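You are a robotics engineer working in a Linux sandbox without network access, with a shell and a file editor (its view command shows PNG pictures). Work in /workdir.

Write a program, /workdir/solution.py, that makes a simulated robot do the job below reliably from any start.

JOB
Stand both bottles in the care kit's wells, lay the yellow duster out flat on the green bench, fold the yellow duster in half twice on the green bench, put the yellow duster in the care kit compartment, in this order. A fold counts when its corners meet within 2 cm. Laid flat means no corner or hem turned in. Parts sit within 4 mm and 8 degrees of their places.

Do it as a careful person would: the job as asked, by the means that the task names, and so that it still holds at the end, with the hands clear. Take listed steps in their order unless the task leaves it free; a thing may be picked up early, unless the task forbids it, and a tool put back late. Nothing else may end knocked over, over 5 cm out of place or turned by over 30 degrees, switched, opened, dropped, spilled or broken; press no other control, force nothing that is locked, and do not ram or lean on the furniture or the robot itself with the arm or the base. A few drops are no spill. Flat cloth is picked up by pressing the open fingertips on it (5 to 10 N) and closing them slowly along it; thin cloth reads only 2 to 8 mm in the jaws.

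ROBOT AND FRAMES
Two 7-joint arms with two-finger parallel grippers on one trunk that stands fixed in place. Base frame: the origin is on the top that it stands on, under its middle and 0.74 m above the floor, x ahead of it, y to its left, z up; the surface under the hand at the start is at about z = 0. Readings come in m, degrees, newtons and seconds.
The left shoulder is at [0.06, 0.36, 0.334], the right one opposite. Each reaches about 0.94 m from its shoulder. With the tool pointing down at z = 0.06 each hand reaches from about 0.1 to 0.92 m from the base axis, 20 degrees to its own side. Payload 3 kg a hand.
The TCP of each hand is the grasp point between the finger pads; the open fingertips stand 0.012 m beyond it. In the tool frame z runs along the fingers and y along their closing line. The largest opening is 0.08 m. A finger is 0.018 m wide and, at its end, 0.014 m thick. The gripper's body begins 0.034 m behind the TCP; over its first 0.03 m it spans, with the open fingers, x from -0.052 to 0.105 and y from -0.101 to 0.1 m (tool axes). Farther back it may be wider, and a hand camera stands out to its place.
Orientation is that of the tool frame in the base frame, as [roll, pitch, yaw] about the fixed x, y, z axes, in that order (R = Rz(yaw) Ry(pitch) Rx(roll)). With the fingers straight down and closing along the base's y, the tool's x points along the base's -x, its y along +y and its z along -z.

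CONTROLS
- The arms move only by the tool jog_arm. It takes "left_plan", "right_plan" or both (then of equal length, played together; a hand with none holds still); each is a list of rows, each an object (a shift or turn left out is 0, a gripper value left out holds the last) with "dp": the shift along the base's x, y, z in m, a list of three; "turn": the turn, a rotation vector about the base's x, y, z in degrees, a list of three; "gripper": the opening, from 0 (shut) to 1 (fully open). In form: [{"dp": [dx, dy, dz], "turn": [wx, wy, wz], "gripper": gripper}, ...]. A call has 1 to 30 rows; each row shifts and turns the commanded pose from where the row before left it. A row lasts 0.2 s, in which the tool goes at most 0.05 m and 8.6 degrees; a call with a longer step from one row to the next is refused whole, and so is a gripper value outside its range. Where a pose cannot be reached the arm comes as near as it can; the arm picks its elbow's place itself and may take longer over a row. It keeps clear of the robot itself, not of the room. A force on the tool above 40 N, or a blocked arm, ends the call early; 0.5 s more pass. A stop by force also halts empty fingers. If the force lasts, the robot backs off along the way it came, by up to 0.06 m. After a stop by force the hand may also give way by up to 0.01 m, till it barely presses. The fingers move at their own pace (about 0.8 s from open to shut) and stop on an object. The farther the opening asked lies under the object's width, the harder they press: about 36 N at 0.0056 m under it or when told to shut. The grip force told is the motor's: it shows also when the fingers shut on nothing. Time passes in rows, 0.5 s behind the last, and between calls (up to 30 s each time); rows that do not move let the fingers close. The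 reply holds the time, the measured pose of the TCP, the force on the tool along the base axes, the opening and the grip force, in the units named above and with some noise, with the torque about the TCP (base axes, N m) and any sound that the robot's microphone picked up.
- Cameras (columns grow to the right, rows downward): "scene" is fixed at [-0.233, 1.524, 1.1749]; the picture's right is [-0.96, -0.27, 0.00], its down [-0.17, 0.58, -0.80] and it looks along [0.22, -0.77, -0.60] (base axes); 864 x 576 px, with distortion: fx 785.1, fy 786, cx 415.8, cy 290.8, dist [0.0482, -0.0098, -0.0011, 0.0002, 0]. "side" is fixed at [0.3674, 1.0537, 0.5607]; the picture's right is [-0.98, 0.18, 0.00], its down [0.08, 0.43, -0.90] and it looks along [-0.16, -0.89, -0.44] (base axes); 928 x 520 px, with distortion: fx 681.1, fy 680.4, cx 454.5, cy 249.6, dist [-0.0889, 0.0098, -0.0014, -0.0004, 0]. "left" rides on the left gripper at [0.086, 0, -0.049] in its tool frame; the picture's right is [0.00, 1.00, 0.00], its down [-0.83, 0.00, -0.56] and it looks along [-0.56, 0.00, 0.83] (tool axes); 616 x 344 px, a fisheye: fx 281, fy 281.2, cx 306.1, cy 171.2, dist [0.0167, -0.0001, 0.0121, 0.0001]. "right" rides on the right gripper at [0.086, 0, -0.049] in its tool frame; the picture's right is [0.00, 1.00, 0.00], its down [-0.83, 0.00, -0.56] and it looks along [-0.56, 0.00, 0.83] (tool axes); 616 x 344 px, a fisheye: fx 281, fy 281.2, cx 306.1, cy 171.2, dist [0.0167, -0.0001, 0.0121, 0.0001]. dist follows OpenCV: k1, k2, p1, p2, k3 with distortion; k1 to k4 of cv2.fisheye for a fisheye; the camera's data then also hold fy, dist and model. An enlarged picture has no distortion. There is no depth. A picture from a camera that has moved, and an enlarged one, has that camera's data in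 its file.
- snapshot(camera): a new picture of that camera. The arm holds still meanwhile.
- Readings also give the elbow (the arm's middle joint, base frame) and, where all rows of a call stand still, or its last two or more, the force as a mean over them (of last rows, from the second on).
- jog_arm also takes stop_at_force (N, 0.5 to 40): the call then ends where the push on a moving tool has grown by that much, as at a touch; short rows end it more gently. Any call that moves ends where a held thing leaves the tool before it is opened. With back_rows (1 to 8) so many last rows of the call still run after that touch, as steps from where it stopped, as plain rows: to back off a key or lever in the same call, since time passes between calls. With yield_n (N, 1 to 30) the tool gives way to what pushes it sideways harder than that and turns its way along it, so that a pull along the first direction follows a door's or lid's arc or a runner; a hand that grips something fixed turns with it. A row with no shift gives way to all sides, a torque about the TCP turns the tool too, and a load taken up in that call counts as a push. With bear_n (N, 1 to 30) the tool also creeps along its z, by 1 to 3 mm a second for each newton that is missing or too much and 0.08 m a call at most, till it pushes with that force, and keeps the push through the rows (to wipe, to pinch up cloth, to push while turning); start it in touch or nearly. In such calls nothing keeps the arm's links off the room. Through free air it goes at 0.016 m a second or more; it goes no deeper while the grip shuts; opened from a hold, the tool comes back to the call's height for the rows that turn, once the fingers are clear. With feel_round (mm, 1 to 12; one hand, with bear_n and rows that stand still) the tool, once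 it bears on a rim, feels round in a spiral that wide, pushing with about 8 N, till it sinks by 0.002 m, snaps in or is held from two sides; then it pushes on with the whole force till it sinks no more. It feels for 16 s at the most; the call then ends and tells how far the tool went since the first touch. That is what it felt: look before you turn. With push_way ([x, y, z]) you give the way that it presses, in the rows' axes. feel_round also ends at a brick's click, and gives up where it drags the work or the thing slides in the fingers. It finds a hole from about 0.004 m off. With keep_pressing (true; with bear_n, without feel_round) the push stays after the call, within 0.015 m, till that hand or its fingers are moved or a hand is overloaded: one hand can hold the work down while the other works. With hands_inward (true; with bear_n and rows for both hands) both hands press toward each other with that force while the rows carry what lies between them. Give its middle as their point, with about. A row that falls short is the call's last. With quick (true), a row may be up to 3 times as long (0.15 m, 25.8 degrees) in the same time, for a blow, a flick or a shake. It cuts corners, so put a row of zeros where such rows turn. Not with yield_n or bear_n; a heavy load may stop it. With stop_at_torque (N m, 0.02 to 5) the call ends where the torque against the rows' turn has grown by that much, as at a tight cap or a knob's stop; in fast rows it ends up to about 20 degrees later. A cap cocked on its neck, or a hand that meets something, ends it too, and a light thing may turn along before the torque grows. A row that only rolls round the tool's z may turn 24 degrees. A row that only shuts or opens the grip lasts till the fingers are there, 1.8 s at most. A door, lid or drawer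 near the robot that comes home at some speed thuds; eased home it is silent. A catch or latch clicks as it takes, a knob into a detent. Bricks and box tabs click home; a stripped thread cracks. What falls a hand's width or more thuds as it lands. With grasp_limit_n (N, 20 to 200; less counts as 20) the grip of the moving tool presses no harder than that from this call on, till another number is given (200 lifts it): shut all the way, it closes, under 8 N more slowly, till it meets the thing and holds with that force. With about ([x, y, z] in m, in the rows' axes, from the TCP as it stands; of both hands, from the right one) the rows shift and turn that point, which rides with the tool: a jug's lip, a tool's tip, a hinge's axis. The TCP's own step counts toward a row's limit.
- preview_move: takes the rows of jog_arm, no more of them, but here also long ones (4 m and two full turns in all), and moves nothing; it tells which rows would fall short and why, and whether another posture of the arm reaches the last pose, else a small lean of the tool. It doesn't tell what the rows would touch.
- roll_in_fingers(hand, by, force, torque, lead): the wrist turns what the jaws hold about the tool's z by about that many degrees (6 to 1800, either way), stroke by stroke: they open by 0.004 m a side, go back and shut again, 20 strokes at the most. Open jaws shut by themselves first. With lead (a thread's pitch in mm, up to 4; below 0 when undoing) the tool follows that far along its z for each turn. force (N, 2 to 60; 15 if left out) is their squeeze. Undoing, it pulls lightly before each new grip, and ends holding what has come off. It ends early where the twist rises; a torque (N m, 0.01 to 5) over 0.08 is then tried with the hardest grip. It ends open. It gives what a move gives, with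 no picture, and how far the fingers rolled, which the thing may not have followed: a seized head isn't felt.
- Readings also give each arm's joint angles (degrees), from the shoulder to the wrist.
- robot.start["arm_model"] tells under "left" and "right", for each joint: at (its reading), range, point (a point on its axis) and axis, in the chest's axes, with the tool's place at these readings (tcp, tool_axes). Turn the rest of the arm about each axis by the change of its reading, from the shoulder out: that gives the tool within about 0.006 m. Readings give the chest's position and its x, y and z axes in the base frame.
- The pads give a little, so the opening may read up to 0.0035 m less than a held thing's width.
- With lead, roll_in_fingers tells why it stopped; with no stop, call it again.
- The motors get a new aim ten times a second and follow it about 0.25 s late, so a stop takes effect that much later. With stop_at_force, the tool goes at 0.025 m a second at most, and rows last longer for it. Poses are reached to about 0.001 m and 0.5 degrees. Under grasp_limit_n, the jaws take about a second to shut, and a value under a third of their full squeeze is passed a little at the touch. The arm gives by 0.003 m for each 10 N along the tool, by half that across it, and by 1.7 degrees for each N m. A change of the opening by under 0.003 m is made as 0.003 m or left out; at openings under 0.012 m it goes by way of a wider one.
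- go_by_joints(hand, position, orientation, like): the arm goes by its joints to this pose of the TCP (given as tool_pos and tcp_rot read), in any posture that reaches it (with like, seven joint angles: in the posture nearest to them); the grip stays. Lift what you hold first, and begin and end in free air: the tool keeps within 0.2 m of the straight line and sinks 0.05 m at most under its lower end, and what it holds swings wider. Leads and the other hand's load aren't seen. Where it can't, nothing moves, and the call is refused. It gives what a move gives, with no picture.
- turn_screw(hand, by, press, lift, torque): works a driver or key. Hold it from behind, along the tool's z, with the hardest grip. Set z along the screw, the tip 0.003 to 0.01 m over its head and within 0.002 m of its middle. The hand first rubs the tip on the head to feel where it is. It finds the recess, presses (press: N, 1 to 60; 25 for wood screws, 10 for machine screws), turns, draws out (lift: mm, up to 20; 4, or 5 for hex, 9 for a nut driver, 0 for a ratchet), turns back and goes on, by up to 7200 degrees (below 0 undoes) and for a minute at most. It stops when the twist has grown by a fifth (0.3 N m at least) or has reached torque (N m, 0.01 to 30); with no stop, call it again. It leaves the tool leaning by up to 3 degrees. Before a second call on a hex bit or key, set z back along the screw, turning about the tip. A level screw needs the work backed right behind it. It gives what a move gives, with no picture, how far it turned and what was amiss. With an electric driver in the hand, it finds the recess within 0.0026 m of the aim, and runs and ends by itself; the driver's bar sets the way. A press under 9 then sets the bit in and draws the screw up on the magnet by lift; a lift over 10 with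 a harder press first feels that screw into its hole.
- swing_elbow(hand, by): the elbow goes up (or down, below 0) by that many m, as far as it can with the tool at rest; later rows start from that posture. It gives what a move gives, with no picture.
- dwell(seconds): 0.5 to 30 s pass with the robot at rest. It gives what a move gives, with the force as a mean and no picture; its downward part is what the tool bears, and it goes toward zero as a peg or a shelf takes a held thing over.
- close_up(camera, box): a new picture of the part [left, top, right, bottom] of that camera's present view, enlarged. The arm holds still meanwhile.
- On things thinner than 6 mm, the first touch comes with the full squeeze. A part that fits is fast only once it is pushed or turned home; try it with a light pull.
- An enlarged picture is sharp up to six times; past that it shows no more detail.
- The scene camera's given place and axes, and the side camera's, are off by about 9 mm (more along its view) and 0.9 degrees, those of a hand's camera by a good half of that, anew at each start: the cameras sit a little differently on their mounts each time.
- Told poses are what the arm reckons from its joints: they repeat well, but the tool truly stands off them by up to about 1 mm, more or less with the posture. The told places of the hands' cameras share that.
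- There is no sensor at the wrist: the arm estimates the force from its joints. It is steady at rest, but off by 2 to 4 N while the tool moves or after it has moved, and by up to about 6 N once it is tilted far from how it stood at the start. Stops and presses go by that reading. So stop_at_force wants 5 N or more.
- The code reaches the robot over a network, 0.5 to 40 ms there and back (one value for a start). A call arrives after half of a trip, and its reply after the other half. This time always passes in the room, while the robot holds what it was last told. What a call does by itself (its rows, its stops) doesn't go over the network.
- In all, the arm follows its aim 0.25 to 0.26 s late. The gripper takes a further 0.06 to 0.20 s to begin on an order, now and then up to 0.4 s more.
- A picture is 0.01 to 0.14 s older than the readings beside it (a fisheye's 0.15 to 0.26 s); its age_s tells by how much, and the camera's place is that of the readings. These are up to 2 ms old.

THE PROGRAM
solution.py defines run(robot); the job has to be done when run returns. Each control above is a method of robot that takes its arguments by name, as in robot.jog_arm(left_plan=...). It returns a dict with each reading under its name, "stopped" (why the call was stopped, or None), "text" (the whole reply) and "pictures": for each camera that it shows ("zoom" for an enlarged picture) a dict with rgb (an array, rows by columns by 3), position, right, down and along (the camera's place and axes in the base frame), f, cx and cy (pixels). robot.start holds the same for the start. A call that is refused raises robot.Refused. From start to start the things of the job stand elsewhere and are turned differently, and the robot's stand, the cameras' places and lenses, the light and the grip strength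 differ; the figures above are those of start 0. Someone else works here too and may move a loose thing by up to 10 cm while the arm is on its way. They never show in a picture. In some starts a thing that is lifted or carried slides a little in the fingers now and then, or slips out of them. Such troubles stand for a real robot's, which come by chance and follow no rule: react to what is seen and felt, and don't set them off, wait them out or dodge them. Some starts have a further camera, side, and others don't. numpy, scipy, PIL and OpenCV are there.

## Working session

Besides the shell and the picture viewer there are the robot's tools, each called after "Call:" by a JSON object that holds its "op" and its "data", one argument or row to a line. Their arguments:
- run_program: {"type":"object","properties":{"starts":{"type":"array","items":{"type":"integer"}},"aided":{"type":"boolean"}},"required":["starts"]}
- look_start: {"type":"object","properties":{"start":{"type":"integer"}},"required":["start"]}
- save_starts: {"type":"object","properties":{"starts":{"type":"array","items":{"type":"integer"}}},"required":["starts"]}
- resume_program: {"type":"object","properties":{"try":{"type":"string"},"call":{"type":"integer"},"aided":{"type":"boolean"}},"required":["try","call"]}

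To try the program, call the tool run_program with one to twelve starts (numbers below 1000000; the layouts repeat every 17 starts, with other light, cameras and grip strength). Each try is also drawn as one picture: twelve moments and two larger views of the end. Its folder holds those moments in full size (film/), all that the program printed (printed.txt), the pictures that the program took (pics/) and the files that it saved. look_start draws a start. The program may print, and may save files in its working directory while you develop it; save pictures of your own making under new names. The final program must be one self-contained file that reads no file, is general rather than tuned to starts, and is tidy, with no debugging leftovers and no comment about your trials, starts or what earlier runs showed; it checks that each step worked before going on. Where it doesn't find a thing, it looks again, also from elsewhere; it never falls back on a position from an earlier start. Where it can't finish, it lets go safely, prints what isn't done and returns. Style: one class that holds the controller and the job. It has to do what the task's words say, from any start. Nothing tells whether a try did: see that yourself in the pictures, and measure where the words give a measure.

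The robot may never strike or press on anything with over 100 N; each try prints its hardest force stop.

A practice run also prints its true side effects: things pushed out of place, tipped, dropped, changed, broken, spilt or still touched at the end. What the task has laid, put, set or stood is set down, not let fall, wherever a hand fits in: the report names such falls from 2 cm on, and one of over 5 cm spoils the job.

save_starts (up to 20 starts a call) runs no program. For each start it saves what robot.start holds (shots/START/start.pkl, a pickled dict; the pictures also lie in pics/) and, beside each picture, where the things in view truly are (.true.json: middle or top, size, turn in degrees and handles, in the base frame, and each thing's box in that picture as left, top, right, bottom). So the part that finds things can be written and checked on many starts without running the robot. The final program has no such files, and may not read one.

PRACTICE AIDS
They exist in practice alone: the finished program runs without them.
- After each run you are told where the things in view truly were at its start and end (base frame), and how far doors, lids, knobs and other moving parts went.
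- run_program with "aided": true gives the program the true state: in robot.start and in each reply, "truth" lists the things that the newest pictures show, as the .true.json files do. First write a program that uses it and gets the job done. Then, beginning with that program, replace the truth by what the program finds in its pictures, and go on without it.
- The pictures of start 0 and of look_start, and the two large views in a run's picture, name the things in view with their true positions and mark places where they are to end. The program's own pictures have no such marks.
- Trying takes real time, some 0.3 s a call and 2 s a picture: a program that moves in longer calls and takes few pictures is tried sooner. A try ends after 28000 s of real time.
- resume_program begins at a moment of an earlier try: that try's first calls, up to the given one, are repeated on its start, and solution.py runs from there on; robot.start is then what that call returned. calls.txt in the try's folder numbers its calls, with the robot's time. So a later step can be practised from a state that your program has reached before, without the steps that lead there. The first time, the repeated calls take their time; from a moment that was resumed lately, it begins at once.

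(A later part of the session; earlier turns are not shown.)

```bash
cd /workdir && cat src/30_seeing.py src/40_bottles.py
```

```text
    # ------------------------------------------------------------------ seeing

    def picture(self, hand, target=None, width=360):
        """An enlarged view, so many pixels of the hand's camera wide, around a point if one is given."""
        camera = self.robot.start['pictures'][hand]
        size = np.array(camera['rgb'].shape[1::-1])
        middle = size * [0.5, 0.39]
        if target is not None:
            pose = self.measured(hand)
            rotation = rotation_of(pose)
            middle = pixels_of(dict(camera, place=pose[:3] + rotation.apply(CAMERA_MOUNT),
                                    axes=rotation.apply(CAMERA_AXES).T), target)
        middle = np.clip(middle, [width / 2, 40], size - [width / 2, 40])
        half = np.minimum(width / 2, np.minimum(middle, size - middle))
        box = [int(value) for value in (*(middle - half), *(middle + half))]
        view = self.robot.close_up(camera=hand, box=box)['pictures']['zoom']
        view = self.placed(dict(view, hand=hand), self.camera_error[hand])
        self.add_colours(view)
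        self.hide_fingers(view)
        return view

    @staticmethod
    def placed(view, error):
        """The view with its camera's place and axes corrected by the mounting error."""
        axes = np.array([view['right'], view['down'], view['along']], float).T
        return dict(view, place=np.array(view['position']) + axes @ error[:3],
                    axes=axes @ Rotation.from_rotvec(error[3:]).as_matrix())

    def add_colours(self, view):
        """Adds log redness, blueness and brightness, each measured against the green bench."""
        red, green, blue = np.moveaxis(np.log(blurred(view['rgb'], 0.8) + 4), 2, 0)
        colours = np.dstack([red - green, blue - green, green])
        lit = colours[::3, ::3].reshape(-1, 3)
        lit = lit[(lit[:, 2] > np.log(35)) & (lit[:, 1] < 0.05)]
        known = self.bench_colour.get(view['hand'])
        limit = np.percentile(lit[:, 0], 5) + 0.12 if known is None else known[0] + 0.12
        bench = lit[lit[:, 0] < limit]
        if known is None or len(bench) > 3000:
            self.bench_colour[view['hand']] = np.median(bench, axis=0)
        view['red'], view['blue'], view['light'] = np.moveaxis(colours - self.bench_colour[view['hand']], 2, 0)
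        view['bench'] = (view['red'] < 0.14) & (np.abs(view['blue']) < 0.17) & (view['light'] > -1.2)
        view['yellow'] = (view['blue'] < -0.33) & (view['red'] > 0.15)
        smooth = blurred(view['rgb'], 0.8) / np.exp(self.bench_colour[view['hand']][2])
        view['smooth'] = np.dstack([smooth, np.ones(smooth.shape[:2])]).astype(np.float32)

    def hide_fingers(self, view):
        """Marks the part of a view that the hand's own fingers may cover."""
        pose = self.measured(view['hand'])
        half = self.state[view['hand'] + '_opening'] / 2
        hidden = np.zeros(view['bench'].shape, np.uint8)
        for side in (-1, 1):
            corners = grid([-0.012, 0.012], side * (half + np.array([-0.002, 0.018])), [-0.04, 0.014])
            corners[:, 1] += side * 0.012 * (corners[:, 2] < 0) * (np.abs(corners[:, 1]) > half + 0.01)
            pixels = pixels_of(view, pose[:3] + rotation_of(pose).apply(corners))
            cv2.fillConvexPoly(hidden, cv2.convexHull(np.clip(pixels, -5000, 5000).astype(np.int32)), 1)
        view['hidden'] = hidden > 0
        view['smooth'][view['hidden'], 3] = 0

    def calibrate(self, views):
        """Finds how the hand cameras truly sit, so that the bench's grain agrees between views."""
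        patch, search = 36, 12
        grains = []
        for view in views:
            grain = top_view(view, blurred(view['light'], 0.8), MAP_ORIGIN, MAP_SHAPE, MAP_CELL)
            bench = top_view(view, view['bench'], MAP_ORIGIN, MAP_SHAPE, MAP_CELL) > 0.99
            bench = cv2.erode(bench.astype(np.uint8), disc(4)).astype(np.float32)
            grain = (grain - blurred(grain * bench, 3.5) / np.maximum(blurred(bench, 3.5), 1e-3)) * bench
            grains.append((np.clip(grain, -0.04, 0.04), cv2.blur(bench, (patch, patch), anchor=(0, 0)) > 0.85))
        matches = []
        for a, b in itertools.combinations(range(len(views)), 2):
            pairs = []
            for row, column in np.argwhere((grains[a][1] & grains[b][1])[::14, ::14]) * 14:
                around = grains[b][0][max(row - search, 0):row + patch + search,
                                      max(column - search, 0):column + patch + search]
                if around.shape != (patch + 2 * search,) * 2:
                    continue
                scores = cv2.matchTemplate(around, grains[a][0][row:row + patch, column:column + patch],
                                           cv2.TM_CCOEFF_NORMED)
                peak = peak_of(scores)
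                if peak is not None and scores.max() > 0.33:
                    middle = np.array([row, column]) + (patch - 1) / 2
                    pairs.append([middle, middle + peak - search])
            if len(pairs) > 3:
                points = np.pad(MAP_ORIGIN + MAP_CELL * np.array(pairs), ((0, 0), (0, 0), (0, 1)))
                matches.append([(views[i], pixels_of(views[i], points[:, k])) for k, i in enumerate((a, b))])
        spread = np.tile([0.003] * 3 + [0.005] * 3, 2)

        def misfit(scaled):
            error = dict(zip(HANDS, (scaled * spread).reshape(2, 6)))
            gaps = [np.subtract(*(on_level(self.placed(view, error[view['hand']]), pixels, 0.0)
                                  for view, pixels in match)).ravel() for match in matches]
            return np.concatenate([*gaps, scaled * 0.001])

        scaled = np.zeros(12)
        for tolerance in (0.004, 0.001):
            scaled = least_squares(misfit, scaled, loss='cauchy', f_scale=tolerance, diff_step=1e-3).x
        self.camera_error = dict(zip(HANDS, (scaled * spread).reshape(2, 6)))
        return [self.placed(view, self.camera_error[view['hand']]) for view in views]

    def kit_outline(self, cell):
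        """The kit and a margin around it, as a polygon on the map in cells of this size."""
        outline = self.on_kit(SQUARE * (KIT_HALF + 0.02))
        return np.rint((outline - MAP_ORIGIN) / cell)[:, ::-1].astype(np.int32)

    def map_bench(self, views):
        """Adds the bench that these views show to the map of free room."""
        for view in views:
            seen = top_view(view, view['bench'], MAP_ORIGIN, MAP_SHAPE, MAP_CELL) > 0.5
            self.free |= cv2.morphologyEx(seen.astype(np.uint8), cv2.MORPH_OPEN, disc(3))
        for place, _ in self.bottles.values():
            cv2.circle(self.free, np.rint((place - MAP_ORIGIN) / MAP_CELL)[::-1].astype(int).tolist(), 25, 1, -1)
        self.free |= cv2.dilate(max((self.cloth_mask(view, MAP_CELL) for view in views), key=np.sum), disc(3))
        _, parts, stats, _ = cv2.connectedComponentsWithStats(self.free)
        bench = parts == 1 + np.argmax(stats[1:, cv2.CC_STAT_AREA])
        self.walls = (MAP_ORIGIN[0] + MAP_CELL * np.flatnonzero(bench.sum(axis=1) > 40)[-1] - 0.008,
                      MAP_ORIGIN[1] + MAP_CELL * np.flatnonzero(bench.sum(axis=0) > 40)[0] + 0.008)
        free = (bench & ~self.overhang).astype(np.uint8)
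        if self.kit is not None:
            cv2.fillPoly(free, [self.kit_outline(MAP_CELL)], 1)
        free = cv2.morphologyEx(free, cv2.MORPH_CLOSE, disc(4))
        self.room = cv2.distanceTransform(free, cv2.DIST_L2, 5) * MAP_CELL

    def map_overhangs(self, views):
        """Marks the brush's red handle, which juts out over bench that is seen to be free."""
        votes = sum(top_view(view, view['red'] > 0.66, MAP_ORIGIN, MAP_SHAPE, MAP_CELL, HANDLE_HEIGHT) for view in views)
        votes[:round((self.walls[0] - 0.13 - MAP_ORIGIN[0]) / MAP_CELL)] = 0
        self.overhang = cv2.dilate((votes > 2.5).astype(np.uint8), disc(2)) > 0

    def cloth_mask(self, view, cell):
        """The duster's silhouette on the map, in cells of this size."""
        shape = np.rint(np.array(MAP_SHAPE) * MAP_CELL / cell).astype(int)
        yellow = top_view(view, view['yellow'], MAP_ORIGIN, shape, cell, 0.002) > 0.5
        bench = top_view(view, view['bench'], MAP_ORIGIN, shape, cell, 0.002) > 0.5
        if self.kit is not None:
            bench = cv2.fillPoly(bench.astype(np.uint8), [self.kit_outline(cell)], 1)
        count, parts, stats, _ = cv2.connectedComponentsWithStats(yellow.astype(np.uint8))
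        mask = np.zeros(shape, np.uint8)
        for part in 1 + np.argsort(-stats[1:, cv2.CC_STAT_AREA])[:min(count - 1, 4)]:
            piece = (parts == part).astype(np.uint8)
            rim = cv2.dilate(piece, disc(round(0.01 / cell))) > cv2.dilate(piece, disc(round(0.004 / cell)))
            if piece.sum() * cell ** 2 > 0.004 and bench[rim].mean() > 0.4:
                outlines, _ = cv2.findContours(piece, cv2.RETR_EXTERNAL, cv2.CHAIN_APPROX_NONE)
                return cv2.drawContours(mask, outlines, -1, 1, -1)
        return mask

    def find_kit(self, views):
        """The kit's (x, y, yaw) from its colours and then its edges, or None; once known, it is sought nearby."""
        cell, shape = 2 * MAP_CELL, np.array(MAP_SHAPE) // 2
        body, floor = np.zeros((2, *shape), np.float32)
        for view in views:
            red = (view['red'] > 0.6) & (view['blue'] > -0.02) & ~view['hidden']
            wood = (view['red'] > 0.28) & (view['light'] < 0.3) & ~view['yellow'] & ~view['hidden']
            levels = [top_view(view, 1.0 * (red | wood) - view['bench'], MAP_ORIGIN, shape, cell, z) for z in (0, KIT_TOP)]
            body += np.min(levels, axis=0)
            floor += top_view(view, red, MAP_ORIGIN, shape, cell, KIT_TOP / 2)
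        places = MAP_ORIGIN + cell * grid(*map(np.arange, shape)).reshape(*shape, 2)
        offsets = cell * grid(*[np.arange(-50, 51)] * 2).reshape(101, 101, 2)
        yaws, away = np.arange(0.0, 360, 3), np.zeros(shape)
        if self.kit is not None:
            yaws, away = self.kit[2] + np.arange(-39.0, 40, 3), np.linalg.norm(places - self.kit[:2], axis=2)
        found = []
        for yaw in yaws:
            local = turned(offsets, -yaw)
            outside = (np.abs(local) - KIT_HALF).max(axis=2)
            inside = np.all(np.abs(local - COMPARTMENT_MIDDLE) < COMPARTMENT_HALF, axis=2)
            kernels = (2.0 * (outside < 0) - (outside < 0.03), 2.0 * inside - (outside < 0))
            scores = sum(cv2.filter2D(np.clip(image, -1, 1), -1, kernel) for image, kernel in zip((body, floor), kernels))
            scores = scores * cell ** 2 - 0.01 * away - (away > 0.15)
            found.append((scores.max(), *places.reshape(-1, 2)[np.argmax(scores)], wrapped(yaw)))
        score, *kit = max(found)
        if score < (0.06 if self.kit is None else 0.008):
            return None
        views = sorted(views, key=lambda view: np.linalg.norm(view['place'][:2] - kit[:2]))[:4]
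        fits = [self.fit_kit(views, np.array(kit), 0.003)]
        if self.kit is not None and np.linalg.norm(self.kit[:2] - kit[:2]) < 0.02:
            edges, strength = self.fit_kit(views, self.kit, 0.001)
            fits.append((edges, 1.15 * strength))
        log('   kit score', score, np.array(kit), fits)
        return max(fits, key=lambda fit: fit[1])[0]

    def follow_kit(self, views):
        """Updates where the kit and the bottles in it stand. Returns whether it was seen."""
        kit = self.find_kit(views)
        if kit is not None:
            self.kit = kit
            self.bottles.update({name: (self.on_kit(BOTTLES[name]['well']), floor)
                                 for name, (_, floor) in self.bottles.items() if floor})
        return kit is not None

    @staticmethod
    def fit_kit(views, start, step):
        """Moves the kit's model onto the edges in these views."""
        ring = np.array([heading(angle) for angle in range(0, 360, 15)])
        outlines = []
        for view in views:
            camera = turned(view['place'][:2] - start[:2], -start[2])
            points = [raised(bottle['well'] + ring * (bottle['radius'] + 0.001), KIT_TOP) for bottle in BOTTLES.values()]
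            normals = [ring, ring]
            for normal in np.array([[1, 0], [0, 1], [-1, 0], [0, -1]]):
                line = (normal + np.outer(np.linspace(-0.9, 0.9, 16), across(normal))) * KIT_HALF
                points.append(raised(line, KIT_TOP if camera @ normal < np.abs(normal) @ KIT_HALF else 0.0))
                normals.append(np.tile(normal, (16, 1)))
            outlines.append((np.concatenate(points), raised(turned(np.concatenate(normals), start[2]), 0.0)))

        def score(candidates, gap):
            total = 0
            for view, (points, normals) in zip(views, outlines):
                places = np.array([kit[:2] + turned(points[:, :2], kit[2]) for kit in candidates])
                total = total + edge_strength(view, raised(places, points[:, 2]), normals, gap)
            return total / len(views)

        return climbed(score, start, (step, step, step * 400))

    @staticmethod
    def bottle_likeness(view, bottle, places, floor):
        """How well (0 to 1) the colours in a view fit this bottle standing at each place."""
        neutral = (view['red'] > 0.05) & (view['red'] < 0.45) & (view['blue'] > -0.12) & ~view['hidden']
        toward = view['place'][:2] - places
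        toward /= np.linalg.norm(toward, axis=1, keepdims=True) + 1e-9

        def mean_of(image, radius, z, angles):
            points = np.stack([places + radius * turned(toward, angle) for angle in angles], axis=1)
            return sampled(view, image.astype(np.float32), raised(points, floor + z)).mean(axis=1)

        cap = (0.006, bottle['height'] - 0.002, range(0, 360, 60))
        shoulder = (0.7 * bottle['radius'] + 0.3 * CAP_RADIUS, bottle['height'] - CAP_HEIGHT - 0.7 * SHOULDER_HEIGHT,
                    range(-75, 76, 30))
        likeness = mean_of(neutral, *cap) * mean_of(neutral if bottle['white'] else view['yellow'], *shoulder)
        cap_light = mean_of(view['light'], *cap)
        if not bottle['white']:
            return likeness * (cap_light < 0.4)
        return (likeness * mean_of(view['light'] > 0.15, *shoulder)
                * np.clip((mean_of(view['light'], *shoulder) - cap_light) / 0.4, 0, 1))

    def find_bottle(self, views, name, near=None, floor=0.0):
        """Where this bottle stands, or None; near limits the search to the reach of a nudge."""
        bottle = BOTTLES[name]
        if near is None:
            places = grid(np.arange(0.1, self.walls[0], 0.003), np.arange(self.walls[1], 0.15, 0.003))
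        else:
            places = near + grid(*[np.arange(-0.13, 0.13, 0.002)] * 2)
        likeness = np.array([self.bottle_likeness(view, bottle, places, floor) for view in views])
        best = np.argmax(likeness.sum(axis=0))
        witnesses = [view for view, like in zip(views, likeness[:, best]) if like > 0.5]
        if len(witnesses) < min(2, len(views)):
            return None
        fits = [self.fit_bottle(witnesses, bottle, places[best], floor)]
        if near is not None and np.linalg.norm(places[best] - near) < 0.025:
            place, strength = self.fit_bottle(witnesses, bottle, near, floor)
            fits.append((place, 1.15 * strength))
        log('   bottle fits', near, fits)
        return max(fits, key=lambda fit: fit[1])[0]

    @staticmethod
    def fit_bottle(views, bottle, start, floor):
        """Moves a standing bottle's model onto the edges in these views."""
        outlines = []
        top, radius = bottle['height'], bottle['radius']
        for view in views:
            toward = view['place'][:2] - start
            points, normals = [], []
            for size, low, high in ((radius, 0.03, top - CAP_HEIGHT - SHOULDER_HEIGHT), (CAP_RADIUS, top - CAP_HEIGHT, top)):
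                tangent = np.degrees(np.arccos(min(size / np.linalg.norm(toward), 1)))
                for side, z in itertools.product((-1, 1), np.linspace(low, high, 10)):
                    normals.append(heading(bearing(toward) + side * tangent))
                    points.append([*(size * normals[-1]), floor + z])
            for size, z, facing in ((CAP_RADIUS, top - 0.0005, 180), (CAP_RADIUS, top - CAP_HEIGHT, 0),
                                    (radius, bottle['label'][1], 0)):
                for angle in np.linspace(-70, 70, 14):
                    normals.append(heading(bearing(toward) + facing + angle))
                    points.append([*(size * normals[-1]), floor + z])
            outlines.append((np.array(points), raised(normals, 0.0)))

        def score(candidates, gap):
            return np.mean([edge_strength(view, raised(candidates, 0.0)[:, None] + points, normals, gap)
                            for view, (points, normals) in zip(views, outlines)], axis=0)

        return climbed(score, start, (0.0015, 0.0015))

    def survey(self):
        """Looks over the bench from several poses with both hands, calibrates, and finds the things."""
        views = []
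        for x, y, z, yaw, pitch, roll in ((0.42, 0.33, 0.4, 0, 15, 0), (0.45, 0.22, 0.33, -65, 25, 0),
                                          (0.4, 0.36, 0.3, 35, 5, 0), (0.44, 0.2, 0.36, 0, 18, 12)):
            self.move({hand: pose_of((x, side * y), z, side * yaw, pitch, side * roll) for hand, side in SIDE.items()},
                      {'rows': 1})
            views += [self.picture(hand) for hand in HANDS]
        views = self.calibrate(views)
        self.map_bench(views)
        self.map_overhangs(views)
        self.kit = self.find_kit(views)
        for name in BOTTLES:
            place = self.find_bottle(views, name)
            if place is not None:
                self.bottles[name] = (place, 0.0)
        self.map_bench(views)

    def look_at(self, hand, target, distance=0.3, yaw=None, width=300):
        """Takes a picture of a point from about that far, from a pose that is free and close by."""
        options = grid(np.arange(-180, 181, 15), [5, 15, 26, 36, 46], [-20, 0, 20], [distance, distance * 1.12])
        poses = np.column_stack([np.zeros((len(options), 3)), options[:, :3], np.full(len(options), FULL_OPENING)])
        sight = np.array([-np.sin(np.radians(28)), 0, np.cos(np.radians(28))])
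        poses[:, :3] = target - rotation_of(poses).apply(CAMERA_MOUNT + options[:, 3:] * sight)
        aside = {OTHER[hand]: self.resting(OTHER[hand])}
        cost = (np.abs(poses[:, 3] - (self.aim[hand][3] if yaw is None else yaw)) / (90 if yaw is None else 30)
                + np.hypot(poses[:, 4] - 26, poses[:, 5]) / 20 + options[:, 3] / distance
                + 300 * np.maximum(0.012 - self.pair_margins({hand: poses, **aside}), 0))
        self.travel({hand: poses[np.argmin(cost)]})
        return self.picture(hand, target, width)

    def check_kit(self):
        """Looks at the kit again, since it may have been moved; from elsewhere too, if it isn't seen."""
        views = []
        for yaw, distance in ((None, 0.4), (45, 0.46), (-45, 0.46)):
            views.append(self.look_at(RIGHT, raised(self.kit[:2], KIT_TOP), distance, yaw, 340))
            if self.follow_kit(views):
                return self.map_bench(views)
        raise Trouble('the care kit is not to be seen')

    # ------------------------------------------------------------------ bottles

    def plan_bottle(self, name):
        """The hand, and its poses at the bottle's cap and in the well, for carrying it upright."""
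        bottle, (place, floor) = BOTTLES[name], self.bottles[name]
        well, grip = self.on_kit(bottle['well']), bottle['height'] - 0.004
        others, self.bottles = self.bottles, {key: spot for key, spot in self.bottles.items() if key != name}
        yaws, plans = np.arange(-180.0, 181.0, 10.0), []
        for hand, pitch in itertools.product(HANDS, range(-40, 65, 10)):
            picks = np.array([pose_of(place, floor + grip, yaw, pitch, opening=0.06) for yaw in yaws])
            drops = np.array([pose_of(well, KIT_FLOOR + grip, yaw, pitch, opening=0.04) for yaw in yaws])
            lacks = [np.maximum(0.011 - np.min([self.margins(hand, stage) for stage in (
                poses, changed(poses, z=poses[0, 2] + 0.04), drawn_back(poses, 0.05))], axis=0), 0)
                for poses in (picks, drops)]
            cost = (300 * np.add.outer(*lacks) + np.abs(np.subtract.outer(yaws, yaws)) / 150
                    + np.abs(yaws - self.aim[hand][3])[:, None] / 200 + abs(pitch) / (40 if pitch > 0 else 25)
                    + (1.5 if hand == LEFT else 0))
            pick, drop = np.unravel_index(np.argmin(cost), cost.shape)
            plans.append((cost.min(), hand, picks[pick], drops[drop]))
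        self.bottles = others
        return min(plans, key=lambda plan: plan[0])[1:]

    def take_bottle(self, name):
        """Grips the bottle by its cap. Returns the hand and its poses here and in the well, or None."""
        hand, pick, drop = self.plan_bottle(name)
        if not self.travel({hand: changed(drawn_back(pick, 0.05), opening=FULL_OPENING)}):
            return None
        place, floor = self.bottles.pop(name)
        seen = self.find_bottle([self.picture(hand, pick[:3] - [0, 0, 0.03], 260)], name, place, floor)
        if seen is None:
            return None
        if np.linalg.norm(seen - place) > 0.015:
            self.bottles[name] = (seen, floor)
            return None
        pick = changed(pick, xy=seen)
        if self.move({hand: drawn_back(pick, 0.035)}, {hand: pick, 'step': 0.02}, {'rows': 1}):
            self.move({hand: changed(pick, opening=0.03)}, {hand: changed(pick, opening=0.0)}, {'rows': 1})
        if self.holds_cap(hand):
            return hand, pick, drop
        self.let_go(hand, 0.06)
        return None

    def holds_cap(self, hand):
        return abs(self.state[hand + '_opening'] - 2 * CAP_RADIUS) < 0.005 and self.aim[hand][6] == 0

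    def let_go(self, hand, opening):
        """Opens the jaws where they are and draws the hand back."""
        self.load.pop(hand, None)
        pose = changed(self.aim[hand], opening=opening)
        self.move({hand: pose}, {hand: drawn_back(pose, 0.05), 'step': 0.025}, {'rows': 1})

    def set_in_well(self, hand, name, drop):
        """Carries the held bottle low to its well and eases it in. Returns whether it went in."""
        bottle, seated = BOTTLES[name], drop[2]
        self.load[hand] = np.array([[0, 0, -depth, bottle['radius']]
                                    for depth in (0.03, 0.055, bottle['height'] - bottle['radius'] - 0.006)])
        over = changed(drop, z=seated + KIT_TOP - KIT_FLOOR + 0.008, opening=0.0)
        for _ in range(4):
            aside = changed(over, xy=over[:2] + (0.035 + 0.0004 * max(over[4], 0)) * heading(over[3]))
            if not self.carry(hand, aside if self.margins(hand, aside)[0] > 0 else over):
                return False
            self.follow_kit([self.picture(hand, raised(over[:2], KIT_TOP), 320)])
            log('RES kit', self.kit)
            expected, over = over, changed(over, xy=self.on_kit(bottle['well']))
            if np.linalg.norm(over - expected) < 0.008:
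                break
            turns = np.arange(-90.0, 91, 10)
            poses = changed(np.tile(over, (len(turns), 1)), yaw=over[3] + turns)
            lack = np.maximum(0.011 - np.minimum(self.margins(hand, poses), self.margins(hand, changed(poses, z=seated))), 0)
            over = poses[np.argmin(300 * lack + np.abs(turns) / 150)]
        self.move({hand: over}, {'rows': 1})
        self.move({hand: changed(over, z=seated - 0.002)}, step=0.005, stop_at_force=6)
        log('RES first', name, self.aim[hand][2] - seated, over)
        for width in (4, 12):
            if self.aim[hand][2] > seated + 0.012 and self.holds_cap(hand):
                self.move({hand: self.aim[hand], 'rows': 2}, bear_n=10, feel_round=width, push_way=[0, 0, -1])
                log('RES felt', name, self.aim[hand][2] - seated, self.aim[hand][:2] - over[:2])
        return self.aim[hand][2] < seated + 0.012

    def set_back(self, hand, pick):
        """Stands the held bottle where it was taken from."""
        self.carry(hand, changed(pick, z=self.aim[hand][2] + 0.01, opening=0.0))
        self.move({hand: changed(self.aim[hand], z=pick[2] - 0.003)}, step=0.005, stop_at_force=6)

    def look_for_bottle(self, name, near):
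        """Looks for a bottle from above where it last was, then from elsewhere."""
        views = []
        for target, yaw in ((near, None), (near, 60), (self.kit[:2], 0), ((0.42, -0.15), 0)):
            views.append(self.look_at(RIGHT, raised(target, 0.05), 0.33, yaw, 360))
            place = self.find_bottle(views[-2:], name, near if len(views) < 3 else None)
            if place is not None:
                self.bottles[name] = (place, 0.0)
                return
        raise Trouble('the ' + name + ' is not to be seen standing')

    def stow_bottle(self, name):
        """Stands a bottle in its well, and sees that it stands there."""
        bottle, last = BOTTLES[name], np.array([0.45, -0.3])
        for _ in range(6):
            if name not in self.bottles:
                self.look_for_bottle(name, last)
            last = self.bottles[name][0]
            held = self.take_bottle(name)
            if not held:
                continue
            hand, pick, drop = held
            if not self.set_in_well(hand, name, drop) and self.holds_cap(hand):
                self.set_back(hand, pick)
            last = self.aim[hand][:2]
            self.let_go(hand, 0.04)
            well = self.on_kit(bottle['well'])
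            if np.linalg.norm(last - well) < 0.02:
                view = self.picture(hand, raised(well, 0.07), 260)
                place = self.find_bottle([view], name, well, KIT_FLOOR)
                log('RES check', name, None if place is None else place - well)
                if place is not None and np.linalg.norm(place - well) < 0.007:
                    self.bottles[name] = (well, KIT_FLOOR)
                    return
        raise Trouble('the ' + name + ' is not in its well')
```

```bash
cd /workdir && cat src/50_duster.py src/70_fold.py src/80_stow.py src/90_job.py
```

```text
    # ------------------------------------------------------------------ seeing the duster

    def see_duster(self):
        """The duster's outline as seen from above; looks again, also from elsewhere, if it isn't seen whole."""
        targets = [self.duster_place, self.duster_place, (0.38, 0.3), (0.38, -0.1), self.kit[:2], (0.3, 0.1)]
        for attempt in range(8):
            target = np.array(targets[attempt % len(targets)])
            hand = LEFT if target[1] > -0.08 else RIGHT
            view = self.look_at(hand, raised(target, 0.0), 0.46 + 0.03 * min(attempt, 2), 0, 310 + 16 * min(attempt, 2))
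            mask = self.cloth_mask(view, 0.001)
            if not mask.any():
                continue
            outline = max(cv2.findContours(mask, cv2.RETR_EXTERNAL, cv2.CHAIN_APPROX_NONE)[0], key=len)
            outline = MAP_ORIGIN + 0.001 * outline[:, 0, ::-1]
            self.duster_place = middle = (outline.min(axis=0) + outline.max(axis=0)) / 2
            beyond = outline + 0.006 * (outline - middle) / np.linalg.norm(outline - middle, axis=1, keepdims=True)
            if sampled(view, view['smooth'], raised(beyond, 0.0))[:, 3].min() > 0.5:
                self.map_bench([view])
                self.duster = self.described(view, outline)
                return self.duster
            targets.insert(attempt + 1, middle)
        raise Trouble('the duster is not to be seen')

    @staticmethod
    def described(view, outline):
        """Area, middle and convex corners of an outline, which runs anticlockwise with points 2 mm apart."""
        area = cv2.contourArea(outline.astype(np.float32), True)
        outline = outline if area > 0 else outline[::-1]
        outline = np.mean([np.roll(outline, shift, axis=0) for shift in (-1, 0, 1)], axis=0)
        length = np.cumsum(np.linalg.norm(outline - np.roll(outline, 1, axis=0), axis=1))
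        steps = np.arange(0, length[-1], 0.002)
        outline = np.column_stack([np.interp(steps, length, column, period=length[-1]) for column in outline.T])
        count = len(outline)
        before, after = (np.roll(outline, shift, axis=0) - outline for shift in (8, -8))
        angles = (np.degrees(np.arctan2(*before.T[::-1]) - np.arctan2(*after.T[::-1]))) % 360
        inward = unit(np.roll(outline, -3, axis=0) - np.roll(outline, 3, axis=0))[:, None, ::-1] * [-1, 1]
        bands = sampled(view, np.log(view['smooth'][..., :2].clip(0.02)).mean(axis=2),
                        raised(outline[:, None] + inward * np.array([[2, 3, 4, 12, 15, 18]]).T / 1000, 0.002))
        rounding = np.abs(bands[:, :3].mean(axis=1) - bands[:, 3:].mean(axis=1))
        corners = []
        for index in np.flatnonzero((angles < 135) & (angles <= np.min(
                [np.roll(angles, shift) for shift in range(-7, 8)], axis=0))):
            lines, runs, shades = [], [], []
            for way in (1, -1):
                points = outline[(index + way * np.arange(3, count // 2)) % count]
                run = 8
                while run < min(len(points), 160):
                    off = (points[:run] - points[0]) @ across(unit(points[run] - points[0]))
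                    bend = unit(points[run] - points[run - 5]) @ unit(points[run - 5] - points[max(run - 25, 0)])
                    if np.abs(off).max() > 0.002 + 0.00008 * run or bend < 0.8:
                        break
                    run += 1
                near = points[:int(np.clip(run - 3, 6, 25))]
                direction = np.linalg.svd(near - near.mean(axis=0))[2][0]
                lines.append((near.mean(axis=0), direction * np.sign(direction @ (near[-1] - near[0]))))
                runs.append(points[max(run - 3, 0)])
                shades.append([rounding[(index + way * np.arange(6, end)) % count].mean() for end in (22, run)])
            (first, along), (second, back) = lines
            angle = (bearing(back) - bearing(along)) % 360
            point = outline[index]
            if 30 < angle < 150:
                point = first + along * ((second - first) @ across(back)) / (along @ across(back))
            blunt = np.linalg.norm(outline - point, axis=1).min()
            near, whole = np.transpose(shades)
            corners.append(dict(tip=outline[index], point=point if blunt < 0.012 else outline[index], blunt=blunt,
                                merit=-0.9 * np.log(near.sum() + 0.003) - 0.04 * abs(angle - 90) - 1.5,
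                                hems=-0.55 * np.log(whole + 0.003) - 200 * blunt - 0.7, sides=(along, back), ends=runs,
                                runs=np.linalg.norm(np.array(runs) - point, axis=1)))
        shading = np.linalg.norm(blurred(view['smooth'][..., :3], 0.5) - blurred(view['smooth'][..., :3], 2.5), axis=2)
        view['shading'] = (shading / np.linalg.norm(view['smooth'][..., :3], axis=2).clip(0.05)).astype(np.float32)
        frame = cv2.boxPoints(cv2.minAreaRect(outline.astype(np.float32))).astype(float)
        frame = frame if cv2.contourArea(frame.astype(np.float32), True) > 0 else frame[::-1]
        size = np.sort(np.linalg.norm(frame[:2] - frame[1:3], axis=1))
        quad = []
        for point, before, after in zip(frame, np.roll(frame, 1, axis=0), np.roll(frame, -1, axis=0)):
            sides = unit(np.array([before, after]) - point)
            local = (outline - point) @ sides.T
            bands = [local[(np.abs(local[:, 1 - axis] - 0.035) < 0.02) & (local[:, axis] < 0.04), axis] for axis in (0, 1)]
            quad.append(point + np.array([np.median(band) if len(band) else 0.04 for band in bands]) @ sides)
        missing = np.linalg.norm(outline[:, None] - quad, axis=2).min(axis=0)
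        return dict(outline=outline, missing=missing, quad=np.array(quad), area=abs(area) / DUSTER ** 2, corners=corners, view=view, frame=frame, size=size,
                    fill=abs(area) / size.prod(), middle=frame.mean(axis=0))

    @staticmethod
    def shading_at(duster, points):
        return sampled(duster['view'], duster['view']['shading'], raised(points, 0.002))

    @staticmethod
    def curling_corners(duster):
        """The two corners on the diagonal that crosses the twill's ribs, which are the ones that curl."""
        count, cell, view = 320, 0.0005, duster['view']
        weave = top_view(view, np.log(view['rgb'][..., :2].mean(axis=2) + 4), duster['middle'] - count * cell / 2,
                         (count, count), cell, 0.002)
        power = np.abs(np.fft.fft2((weave - blurred(weave, 8)) * np.outer(*[np.hanning(count)] * 2))) ** 2
        waves = grid(*[np.fft.fftfreq(count, cell)] * 2)
        ribs = np.abs(np.linalg.norm(waves, axis=1) * TWILL - 1) < 0.2
        return max((duster['quad'][first::2] for first in (0, 1)), key=lambda pair: power.ravel()[
            ribs & (np.abs(unit(waves) @ unit(pair[1] - pair[0])) > 0.98)].max())

    # ------------------------------------------------------------------ folding the duster

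    @staticmethod
    def page_turn(starts, ends, asides):
        """The legs on which both hands pinch a strip's end, their wrists leaning apart, and turn it over.

        The corners at both ends, and how far beside the long edges the hands stay, are given for left and right.
        """
        legs = [{} for _ in range(7)]
        for hand, start, end, aside in zip(HANDS, starts, ends, asides):
            forward, grip = unit(end - start), END_GRIP
            origin, way = start + SIDE[hand] * aside * across(forward), np.linalg.norm(end - start) - grip - FLAP_SHORT
            for leg, (ahead, z, tip) in zip(legs, (
                    (-END_PINCH / 2, 0.014, END_TILT), (0.002, 0.05, 0), (0.2 * way, 0.09, 0), (0.54 * way, 0.11, 15),
                    (0.81 * way, 0.085, 22), (way - 0.004, 0.055, 25), (way, 0.045, 25))):
                leg[hand] = tipped(pose_of(origin + (grip + ahead) * forward, z, bearing(-forward) - 90 * SIDE[hand], -18,
                                           opening=END_PINCH), forward, -tip)
        return legs

    def strip_place(self, side):
        """Where the duster, folded once and lying along x, leaves the arms room for the second fold."""
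        middles = grid(np.arange(0.34, 0.44, 0.01), np.arange(-0.02, 0.2, 0.01))
        corners = np.array([[1, 0.5], [1, -0.5]]) * side / 2
        legs = self.page_turn(corners, corners * [-1, 1], (0.02, 0.02))
        lack = sum(np.maximum(0.012 - self.margins(hand, changed(np.tile(leg[hand], (len(middles), 1)), middles + leg[hand][:2])), 0)
                   for leg in legs[::3] for hand in HANDS)
        lack += np.maximum(0.06 - self.ground_room(middles[:, None] + grid(*[np.linspace(-1, 1, 9)] * 2) * corners[0]).min(axis=1), 0)
        return middles[np.argmin(np.linalg.norm(middles - (0.41, 0.03), axis=1) + 10 * lack)]

    def fold_once(self, duster):
        """Lifts the duster along its middle, so that its halves hang side by side, and trails them down as one.

        Returns the direction from the open edge to the crease.
        """
        side = duster['size'].mean()
        middle, length, ground = self.strip_place(side), (side - PINCH) / 2, 2 * LAYER
        travel = 1.25 * length + 0.05
        stops = [(short, height + ground) for short, height in (
            (travel, length + 0.045), (travel, length + 0.016), (travel - 0.07, length - 0.02),
            (travel - 0.13, length - 0.07), (travel - 0.165, 0.03), (0.025, 0.012), (0, 0.004))]
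        ways, courses, curling = [], [], self.curling_corners(duster) - duster['middle']
        for turns, angle in itertools.product(range(4), (90, 270)):
            corners, forward = np.roll(duster['quad'], turns, axis=0), heading(angle)
            ends = np.array([corners[:2].mean(axis=0), corners[2:].mean(axis=0)])
            ahead = -across(unit(ends[1] - ends[0]))
            turn, points = wrapped(angle - bearing(ahead)), ends + 0.018 * unit(ends[::-1] - ends) - 0.002 * ahead
            beneath = curling[np.argmax(curling @ ahead)]
            if abs(turn) < 135 and turned(beneath, turn)[0] > 0:
                path = self.path_to(middle + forward * (side / 4 - PINCH / 2), forward, stops)
                near_kit = np.maximum(0.04 - self.off_kit(path[0][:2] + np.outer(np.linspace(-side, side, 9) / 2, [1, 0])), 0)
                poses = [pose_of(point, 0.014, bearing(ahead) - 90, opening=PINCH) for point in points]
                ways.append((abs(turn) / 60 + 100 * near_kit.max() + 4 * (beneath @ self.laid < 0),
                             self.carry_tracks(poses, turn, path, np.linalg.norm(points[0] - points[1])), [0, 0]))
                courses.append(forward)
        cost, index, legs = self.plan_tracks(ways)
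        forward = courses[index]
        self.note('fold1', legs[0], cost)
        log('RES fold1', middle, forward, 'curling', curling + duster['middle'], 'laid', self.laid, ways[index][0])
        if (self.travel(legs[1]) and self.pinch(legs[0], 0.016)
                and self.move(*shut(legs[1:3]), step=0.012) and self.move(*shut(legs[3:5]), step=0.025)):
            self.duster_place = middle
            legs = self.stretched(shut(legs[5:]), np.linalg.norm(self.aim[LEFT][:2] - self.aim[RIGHT][:2]) + 0.02)
            if (self.move({**legs[0], 'step': 0.02}, {'rows': 3}, *legs[1:-1], step=0.1, quick=True)
                    and self.move(legs[-1], {'rows': 1}, step=0.02)):
                opened = [{hand: changed(pose, pose[:2] + forward * ahead, pose[2] + rise, opening=opening)
                           for hand, pose in legs[-1].items()} for ahead, rise, opening in (
                    (0.008, 0, 0.02), (0.018, 0, 0.04), (0.028, 0, 0.056), (0.04, 0.003, 0.056))]
                self.move(*opened[:3], {'rows': 2}, {**opened[3], 'step': 0.01})
        self.drop_cloth()
        return forward

    def fold_again(self, strip, crease):
        """Turns the strip's far end over onto its near one. Returns the direction in which it went."""
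        by_x = strip['quad'][np.argsort(-strip['quad'][:, 0])]
        starts, ends = (pair[np.argsort(-pair[:, 1])] for pair in (by_x[:2], by_x[2:]))
        forward = unit(np.sum(ends - starts, axis=0))
        legs = self.page_turn(starts, ends, [0.024 if SIDE[hand] * crease[1] > 0 else 0.019 for hand in HANDS])
        self.note('fold2', legs[0], min(self.margins(h, [l[h] for l in legs]).min() for h in HANDS) * 1000)
        if (self.travel(self.above(legs[0], 0.04)) and self.reachable(legs) and self.pinch(legs[0], 0.016, forward, depth=0.0038)
                and self.move({**shut(legs)[1], 'step': 0.012}, *shut(legs[2:]), step=0.025)):
            self.move(*({hand: tipped(changed(pose, pose[:2] + forward * ahead, z, opening=opening), forward, tip)
                         for hand, pose in legs[-1].items()} for ahead, z, tip, opening in (
                (0.006, 0.045, 0, 0.018), (0.014, 0.043, 5, 0.03), (0.014, 0.043, 5, 0.03), (0.006, TRAVEL_HEIGHT, 5, 0.03))))
            self.duster_place = 0.25 * starts.mean(axis=0) + 0.75 * ends.mean(axis=0)
        self.drop_cloth()
        return forward

    def smooth_fold(self, crease, forward):
        """Wipes out the hem that the second fold has left turned back. Returns the duster if it then lies folded."""
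        packet = self.see_duster()
        self.is_folded(packet, 2)
        for _ in range(3):
            if packet['size'][1] > 0.23 or packet['fill'] < 0.8:
                break
            open_end, crease_end = (max(packet['quad'], key=lambda corner: corner @ (forward + way * crease)) for way in (-1, 1))
            along = unit(crease_end - open_end)
            for end, aside in ((open_end, 0.031), (crease_end, -0.035)):
                self.turn_out(end + aside * along - (FLAP_SHORT + 0.034) * forward, forward)
            packet = self.see_duster()
            self.is_folded(packet, 2)
            outward = unit(forward - along)
            self.turn_out(open_end - 0.07 * outward, outward)
            packet = self.see_duster()
            if self.is_folded(packet, 2):
                return packet
        return None

    # ------------------------------------------------------------------ putting the duster away

    def slide_way(self, packet, goal, turn):
        """The cost and the (x, y, turn) stops of a way on which the folded duster slides clear of everything."""
        start, rim = packet['middle'], packet['frame'] - packet['middle']
        rim = np.concatenate([rim, rim / 3, (rim + np.roll(rim, 1, axis=0)) / 2])
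        vias = grid(*(mean + np.arange(-5, 6) * 0.04 for mean in (start + goal) / 2), [0, turn / 2, turn])
        share = np.linspace(0, 1, 7)[:, None, None]
        first, last = np.append(start, 0), np.append(goal, turn)
        stops = np.concatenate([first + (vias - first) * share[:-1], vias + (last - vias) * share])
        angles = np.radians(stops[..., 2, None, None])
        points = stops[..., None, :2] + np.cos(angles) * rim + np.sin(angles) * rim[:, ::-1] * [-1, 1]
        lack = np.maximum(0.015 - self.ground_room(points).min(axis=-1), 0)
        costs = 100 * lack.sum(axis=0) + 2 * np.linalg.norm(np.diff(stops[..., :2], axis=0), axis=-1).sum(axis=0)
        return costs.min(), stops[::2, np.argmin(costs)]

    def plan_stroke(self, stops):
        """The legs on which one hand slides the folded duster through as many of the stops as it can, or None."""
        for count in range(len(stops), 1, -1):
            track = np.array([pose_of(stop[:2], 0.02, stop[2], opening=0.06) for stop in stops[:count]])
            legs = self.plan_tracks([(0, [changed(track, yaw=track[:, 3] + angle)], [0]) for angle in range(0, 180, 20)], 0.1)[2]
            if self.feasible(legs):
                return legs
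        return None

    def slide(self, stops):
        """Presses open fingertips on the folded duster's middle and slides it through (x, y, turn) stops.

        Returns through how many degrees it was turned.
        """
        done = 0
        while done < len(stops) - 1:
            legs = self.plan_stroke(stops[done:])
            if legs is None or not self.travel(self.above(legs[0], 0.045)):
                break
            self.note('slide', legs[0], len(legs))
            (hand, pressed), = self.press(legs[0], 0.025, 0.0008).items()
            self.move(*(self.above(leg, pressed[2] - self.touch_height(pressed)) for leg in legs[1:]), step=0.02)
            self.duster_place = self.aim[hand][:2]
            self.move({hand: changed(self.aim[hand], z=TRAVEL_HEIGHT)})
            done += len(legs) - 1
        return stops[done, 2]

    def entry(self, angle):
        """For the folded duster coming from this side of the kit: where its middle waits, and where the drag ends."""
        middle, outward = COMPARTMENT_MIDDLE - [0.012 * abs(np.sin(np.radians(angle))), 0], heading(angle)
        diamond = turned(SQUARE * DUSTER / 4, angle + 45)
        diamond = np.concatenate([diamond + (np.roll(diamond, 1, axis=0) - diamond) * share for share in (0, 0.25, 0.5, 0.75)])
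        back = next(back for back in np.arange(0.15, 0.4, 0.005)
                    if (np.abs(middle + back * outward + diamond) - KIT_HALF).max(axis=1).min() > 0.035)
        ahead = min(0.085, *((COMPARTMENT_HALF - 0.03) / np.maximum(np.abs(outward), 0.01)))
        return self.on_kit(middle + back * outward), self.on_kit(middle - ahead * outward)

    @staticmethod
    def drag_ways(tip, forward, end, cost=0.0):
        """Ways on which the jaws take the folded duster's closed corner and draw it over the kit's rim."""
        start = tip - BEAK * forward
        stops = ((start, 0.014, 0), (start + 0.015 * forward, 0.055, 0), (0.6 * start + 0.4 * end, 0.07, 1),
                 (end - 0.06 * forward, 0.065, 1), (end, 0.034, 1))
        return [(cost + abs(twist) / 20, [np.array([
            pose_of(xy, z, bearing(forward) + twist * share, opening=0.078 if z < 0.02 else 0.03) for xy, z, share in stops])], [0])
            for twist in (0, -45, 45)]

    def lift_ways(self, tip, closed):
        """Ways on which the folded duster hangs by its closed corner, and is trailed down into the compartment."""
        pose, ways = pose_of(tip - BEAK * closed, 0.014, bearing(closed), opening=0.078), []
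        for angle, stretch, over in itertools.product(range(60, 301, 15), (1.0, 0.85), (0, 180)):
            forward = -heading(angle + self.kit[2])
            path = self.path_to(self.entry(angle)[1], forward, [(stretch * short, height) for short, height in (
                (0.33, 0.24), (0.32, 0.205), (0.25, 0.165), (0.16, 0.11), (0.06, 0.055), (0, 0.022))])
            turn = wrapped(bearing(forward) - bearing(closed) + over)
            track, = self.carry_tracks([pose], turn, path, None)
            track[1:, 6] = 0.03
            cost = abs(wrapped(angle - 45, 90)) / 30 + (abs(turn) + 3 * over) / 120 + 30 * (1 - stretch)
            ways.append((cost + 3 * (abs(angle - 180) > 90), [track], [0]))
        return ways

    def plan_entry(self, packet, closed):
        """The stops of the slide and the end of the drag that get the duster into the kit, or None."""
        ways, courses = [], []
        for angle, farther in itertools.product(range(90, 271, 15), (0.0, 0.1)):
            forward, (waiting, end) = -heading(angle + self.kit[2]), self.entry(angle)
            waiting = waiting - farther * forward
            cost, stops = self.slide_way(packet, waiting, wrapped(bearing(forward) - bearing(closed)))
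            if cost < 4:
                cost += abs(wrapped(angle - 45, 90)) / 30 + 10 * farther
                ways += self.drag_ways(waiting + 0.113 * forward, forward, end, cost)
                courses += [(stops, end)] * 3
        cost, index, legs = self.plan_tracks(ways, 0.02)
        log('RES entry', round(cost, 1), index is not None and courses[index][1])
        return courses[index] if ways and self.feasible(legs) else None

    def draw_in(self, ways):
        """Takes the folded duster by its closed corner and brings it into the compartment on the best of these ways."""
        cost, _, legs = self.plan_tracks(ways, 0.02)
        self.note('drag', legs[0], cost)
        if self.feasible(legs) and self.travel(self.above(legs[0], 0.045)) and self.pinch(legs[0], 0.012, depth=0.0):
            if self.move({**shut(legs)[1], 'step': 0.012}, *shut(legs[2:]), step=0.018):
                self.duster_place = self.on_kit(COMPARTMENT_MIDDLE)
        self.drop_cloth()

    def overhang_of(self, packet):
        """How far the folded duster's middle, and its outline, lie beyond the compartment's walls."""
        return [(np.abs(turned(points - self.on_kit(COMPARTMENT_MIDDLE), -self.kit[2])) - COMPARTMENT_HALF).max()
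                for points in (packet['middle'], packet['outline'])]

    def put_away(self, packet, closed):
        """Slides the folded duster next to the kit, its closed corner first, and draws it into the compartment.

        Returns whether it lies there still folded.
        """
        entry, slides = None, 0
        for _ in range(8):
            tip = max(packet['frame'], key=lambda corner: corner @ closed)
            closed = unit(tip - packet['middle'])
            middle, outline = self.overhang_of(packet)
            log('RES overhang', round(middle, 3), round(outline, 3))
            if outline < -0.002:
                return True
            if middle < -0.03:
                turn = wrapped(self.kit[2] - bearing(packet['frame'][1] - packet['frame'][0]), 90)
                self.slide(np.linspace([*packet['middle'], 0], [*self.on_kit(COMPARTMENT_MIDDLE), turn], 3))
            elif entry and np.linalg.norm(packet['middle'] - entry[0][-1, :2]) < 0.03 and closed @ unit(entry[1] - tip) > 0.93:
                self.draw_in(self.drag_ways(tip, closed, entry[1]))
            else:
                self.check_kit()
                entry, slides = self.plan_entry(packet, closed) if slides < 3 else None, slides + 1
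                if entry:
                    closed = turned(closed, self.slide(entry[0]))
                else:
                    self.draw_in(self.lift_ways(tip, closed))
            packet = self.see_duster()
            if self.off_kit(packet['middle']) < 0.05:
                self.follow_kit([packet['view']])
            if not self.is_folded(packet, 2):
                break
        return False

    # ------------------------------------------------------------------ the job

    def stow_duster(self):
        """Lays the duster flat, folds it twice and puts it away; begins anew where a step has come out badly."""
        for _ in range(10):
            try:
                self.check_kit()
                crease = self.fold_once(self.lay_flat())
                strip = self.see_duster()
                if self.is_folded(strip, 1):
                    forward = self.fold_again(strip, crease)
                    packet = self.smooth_fold(crease, forward)
                    if packet and self.put_away(packet, crease - forward):
                        return
            except Trouble as trouble:
                print('beginning anew:', trouble)
                log('RES trouble', trouble)
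                self.drop_cloth()
        raise Trouble('the duster is not folded and put away')
```

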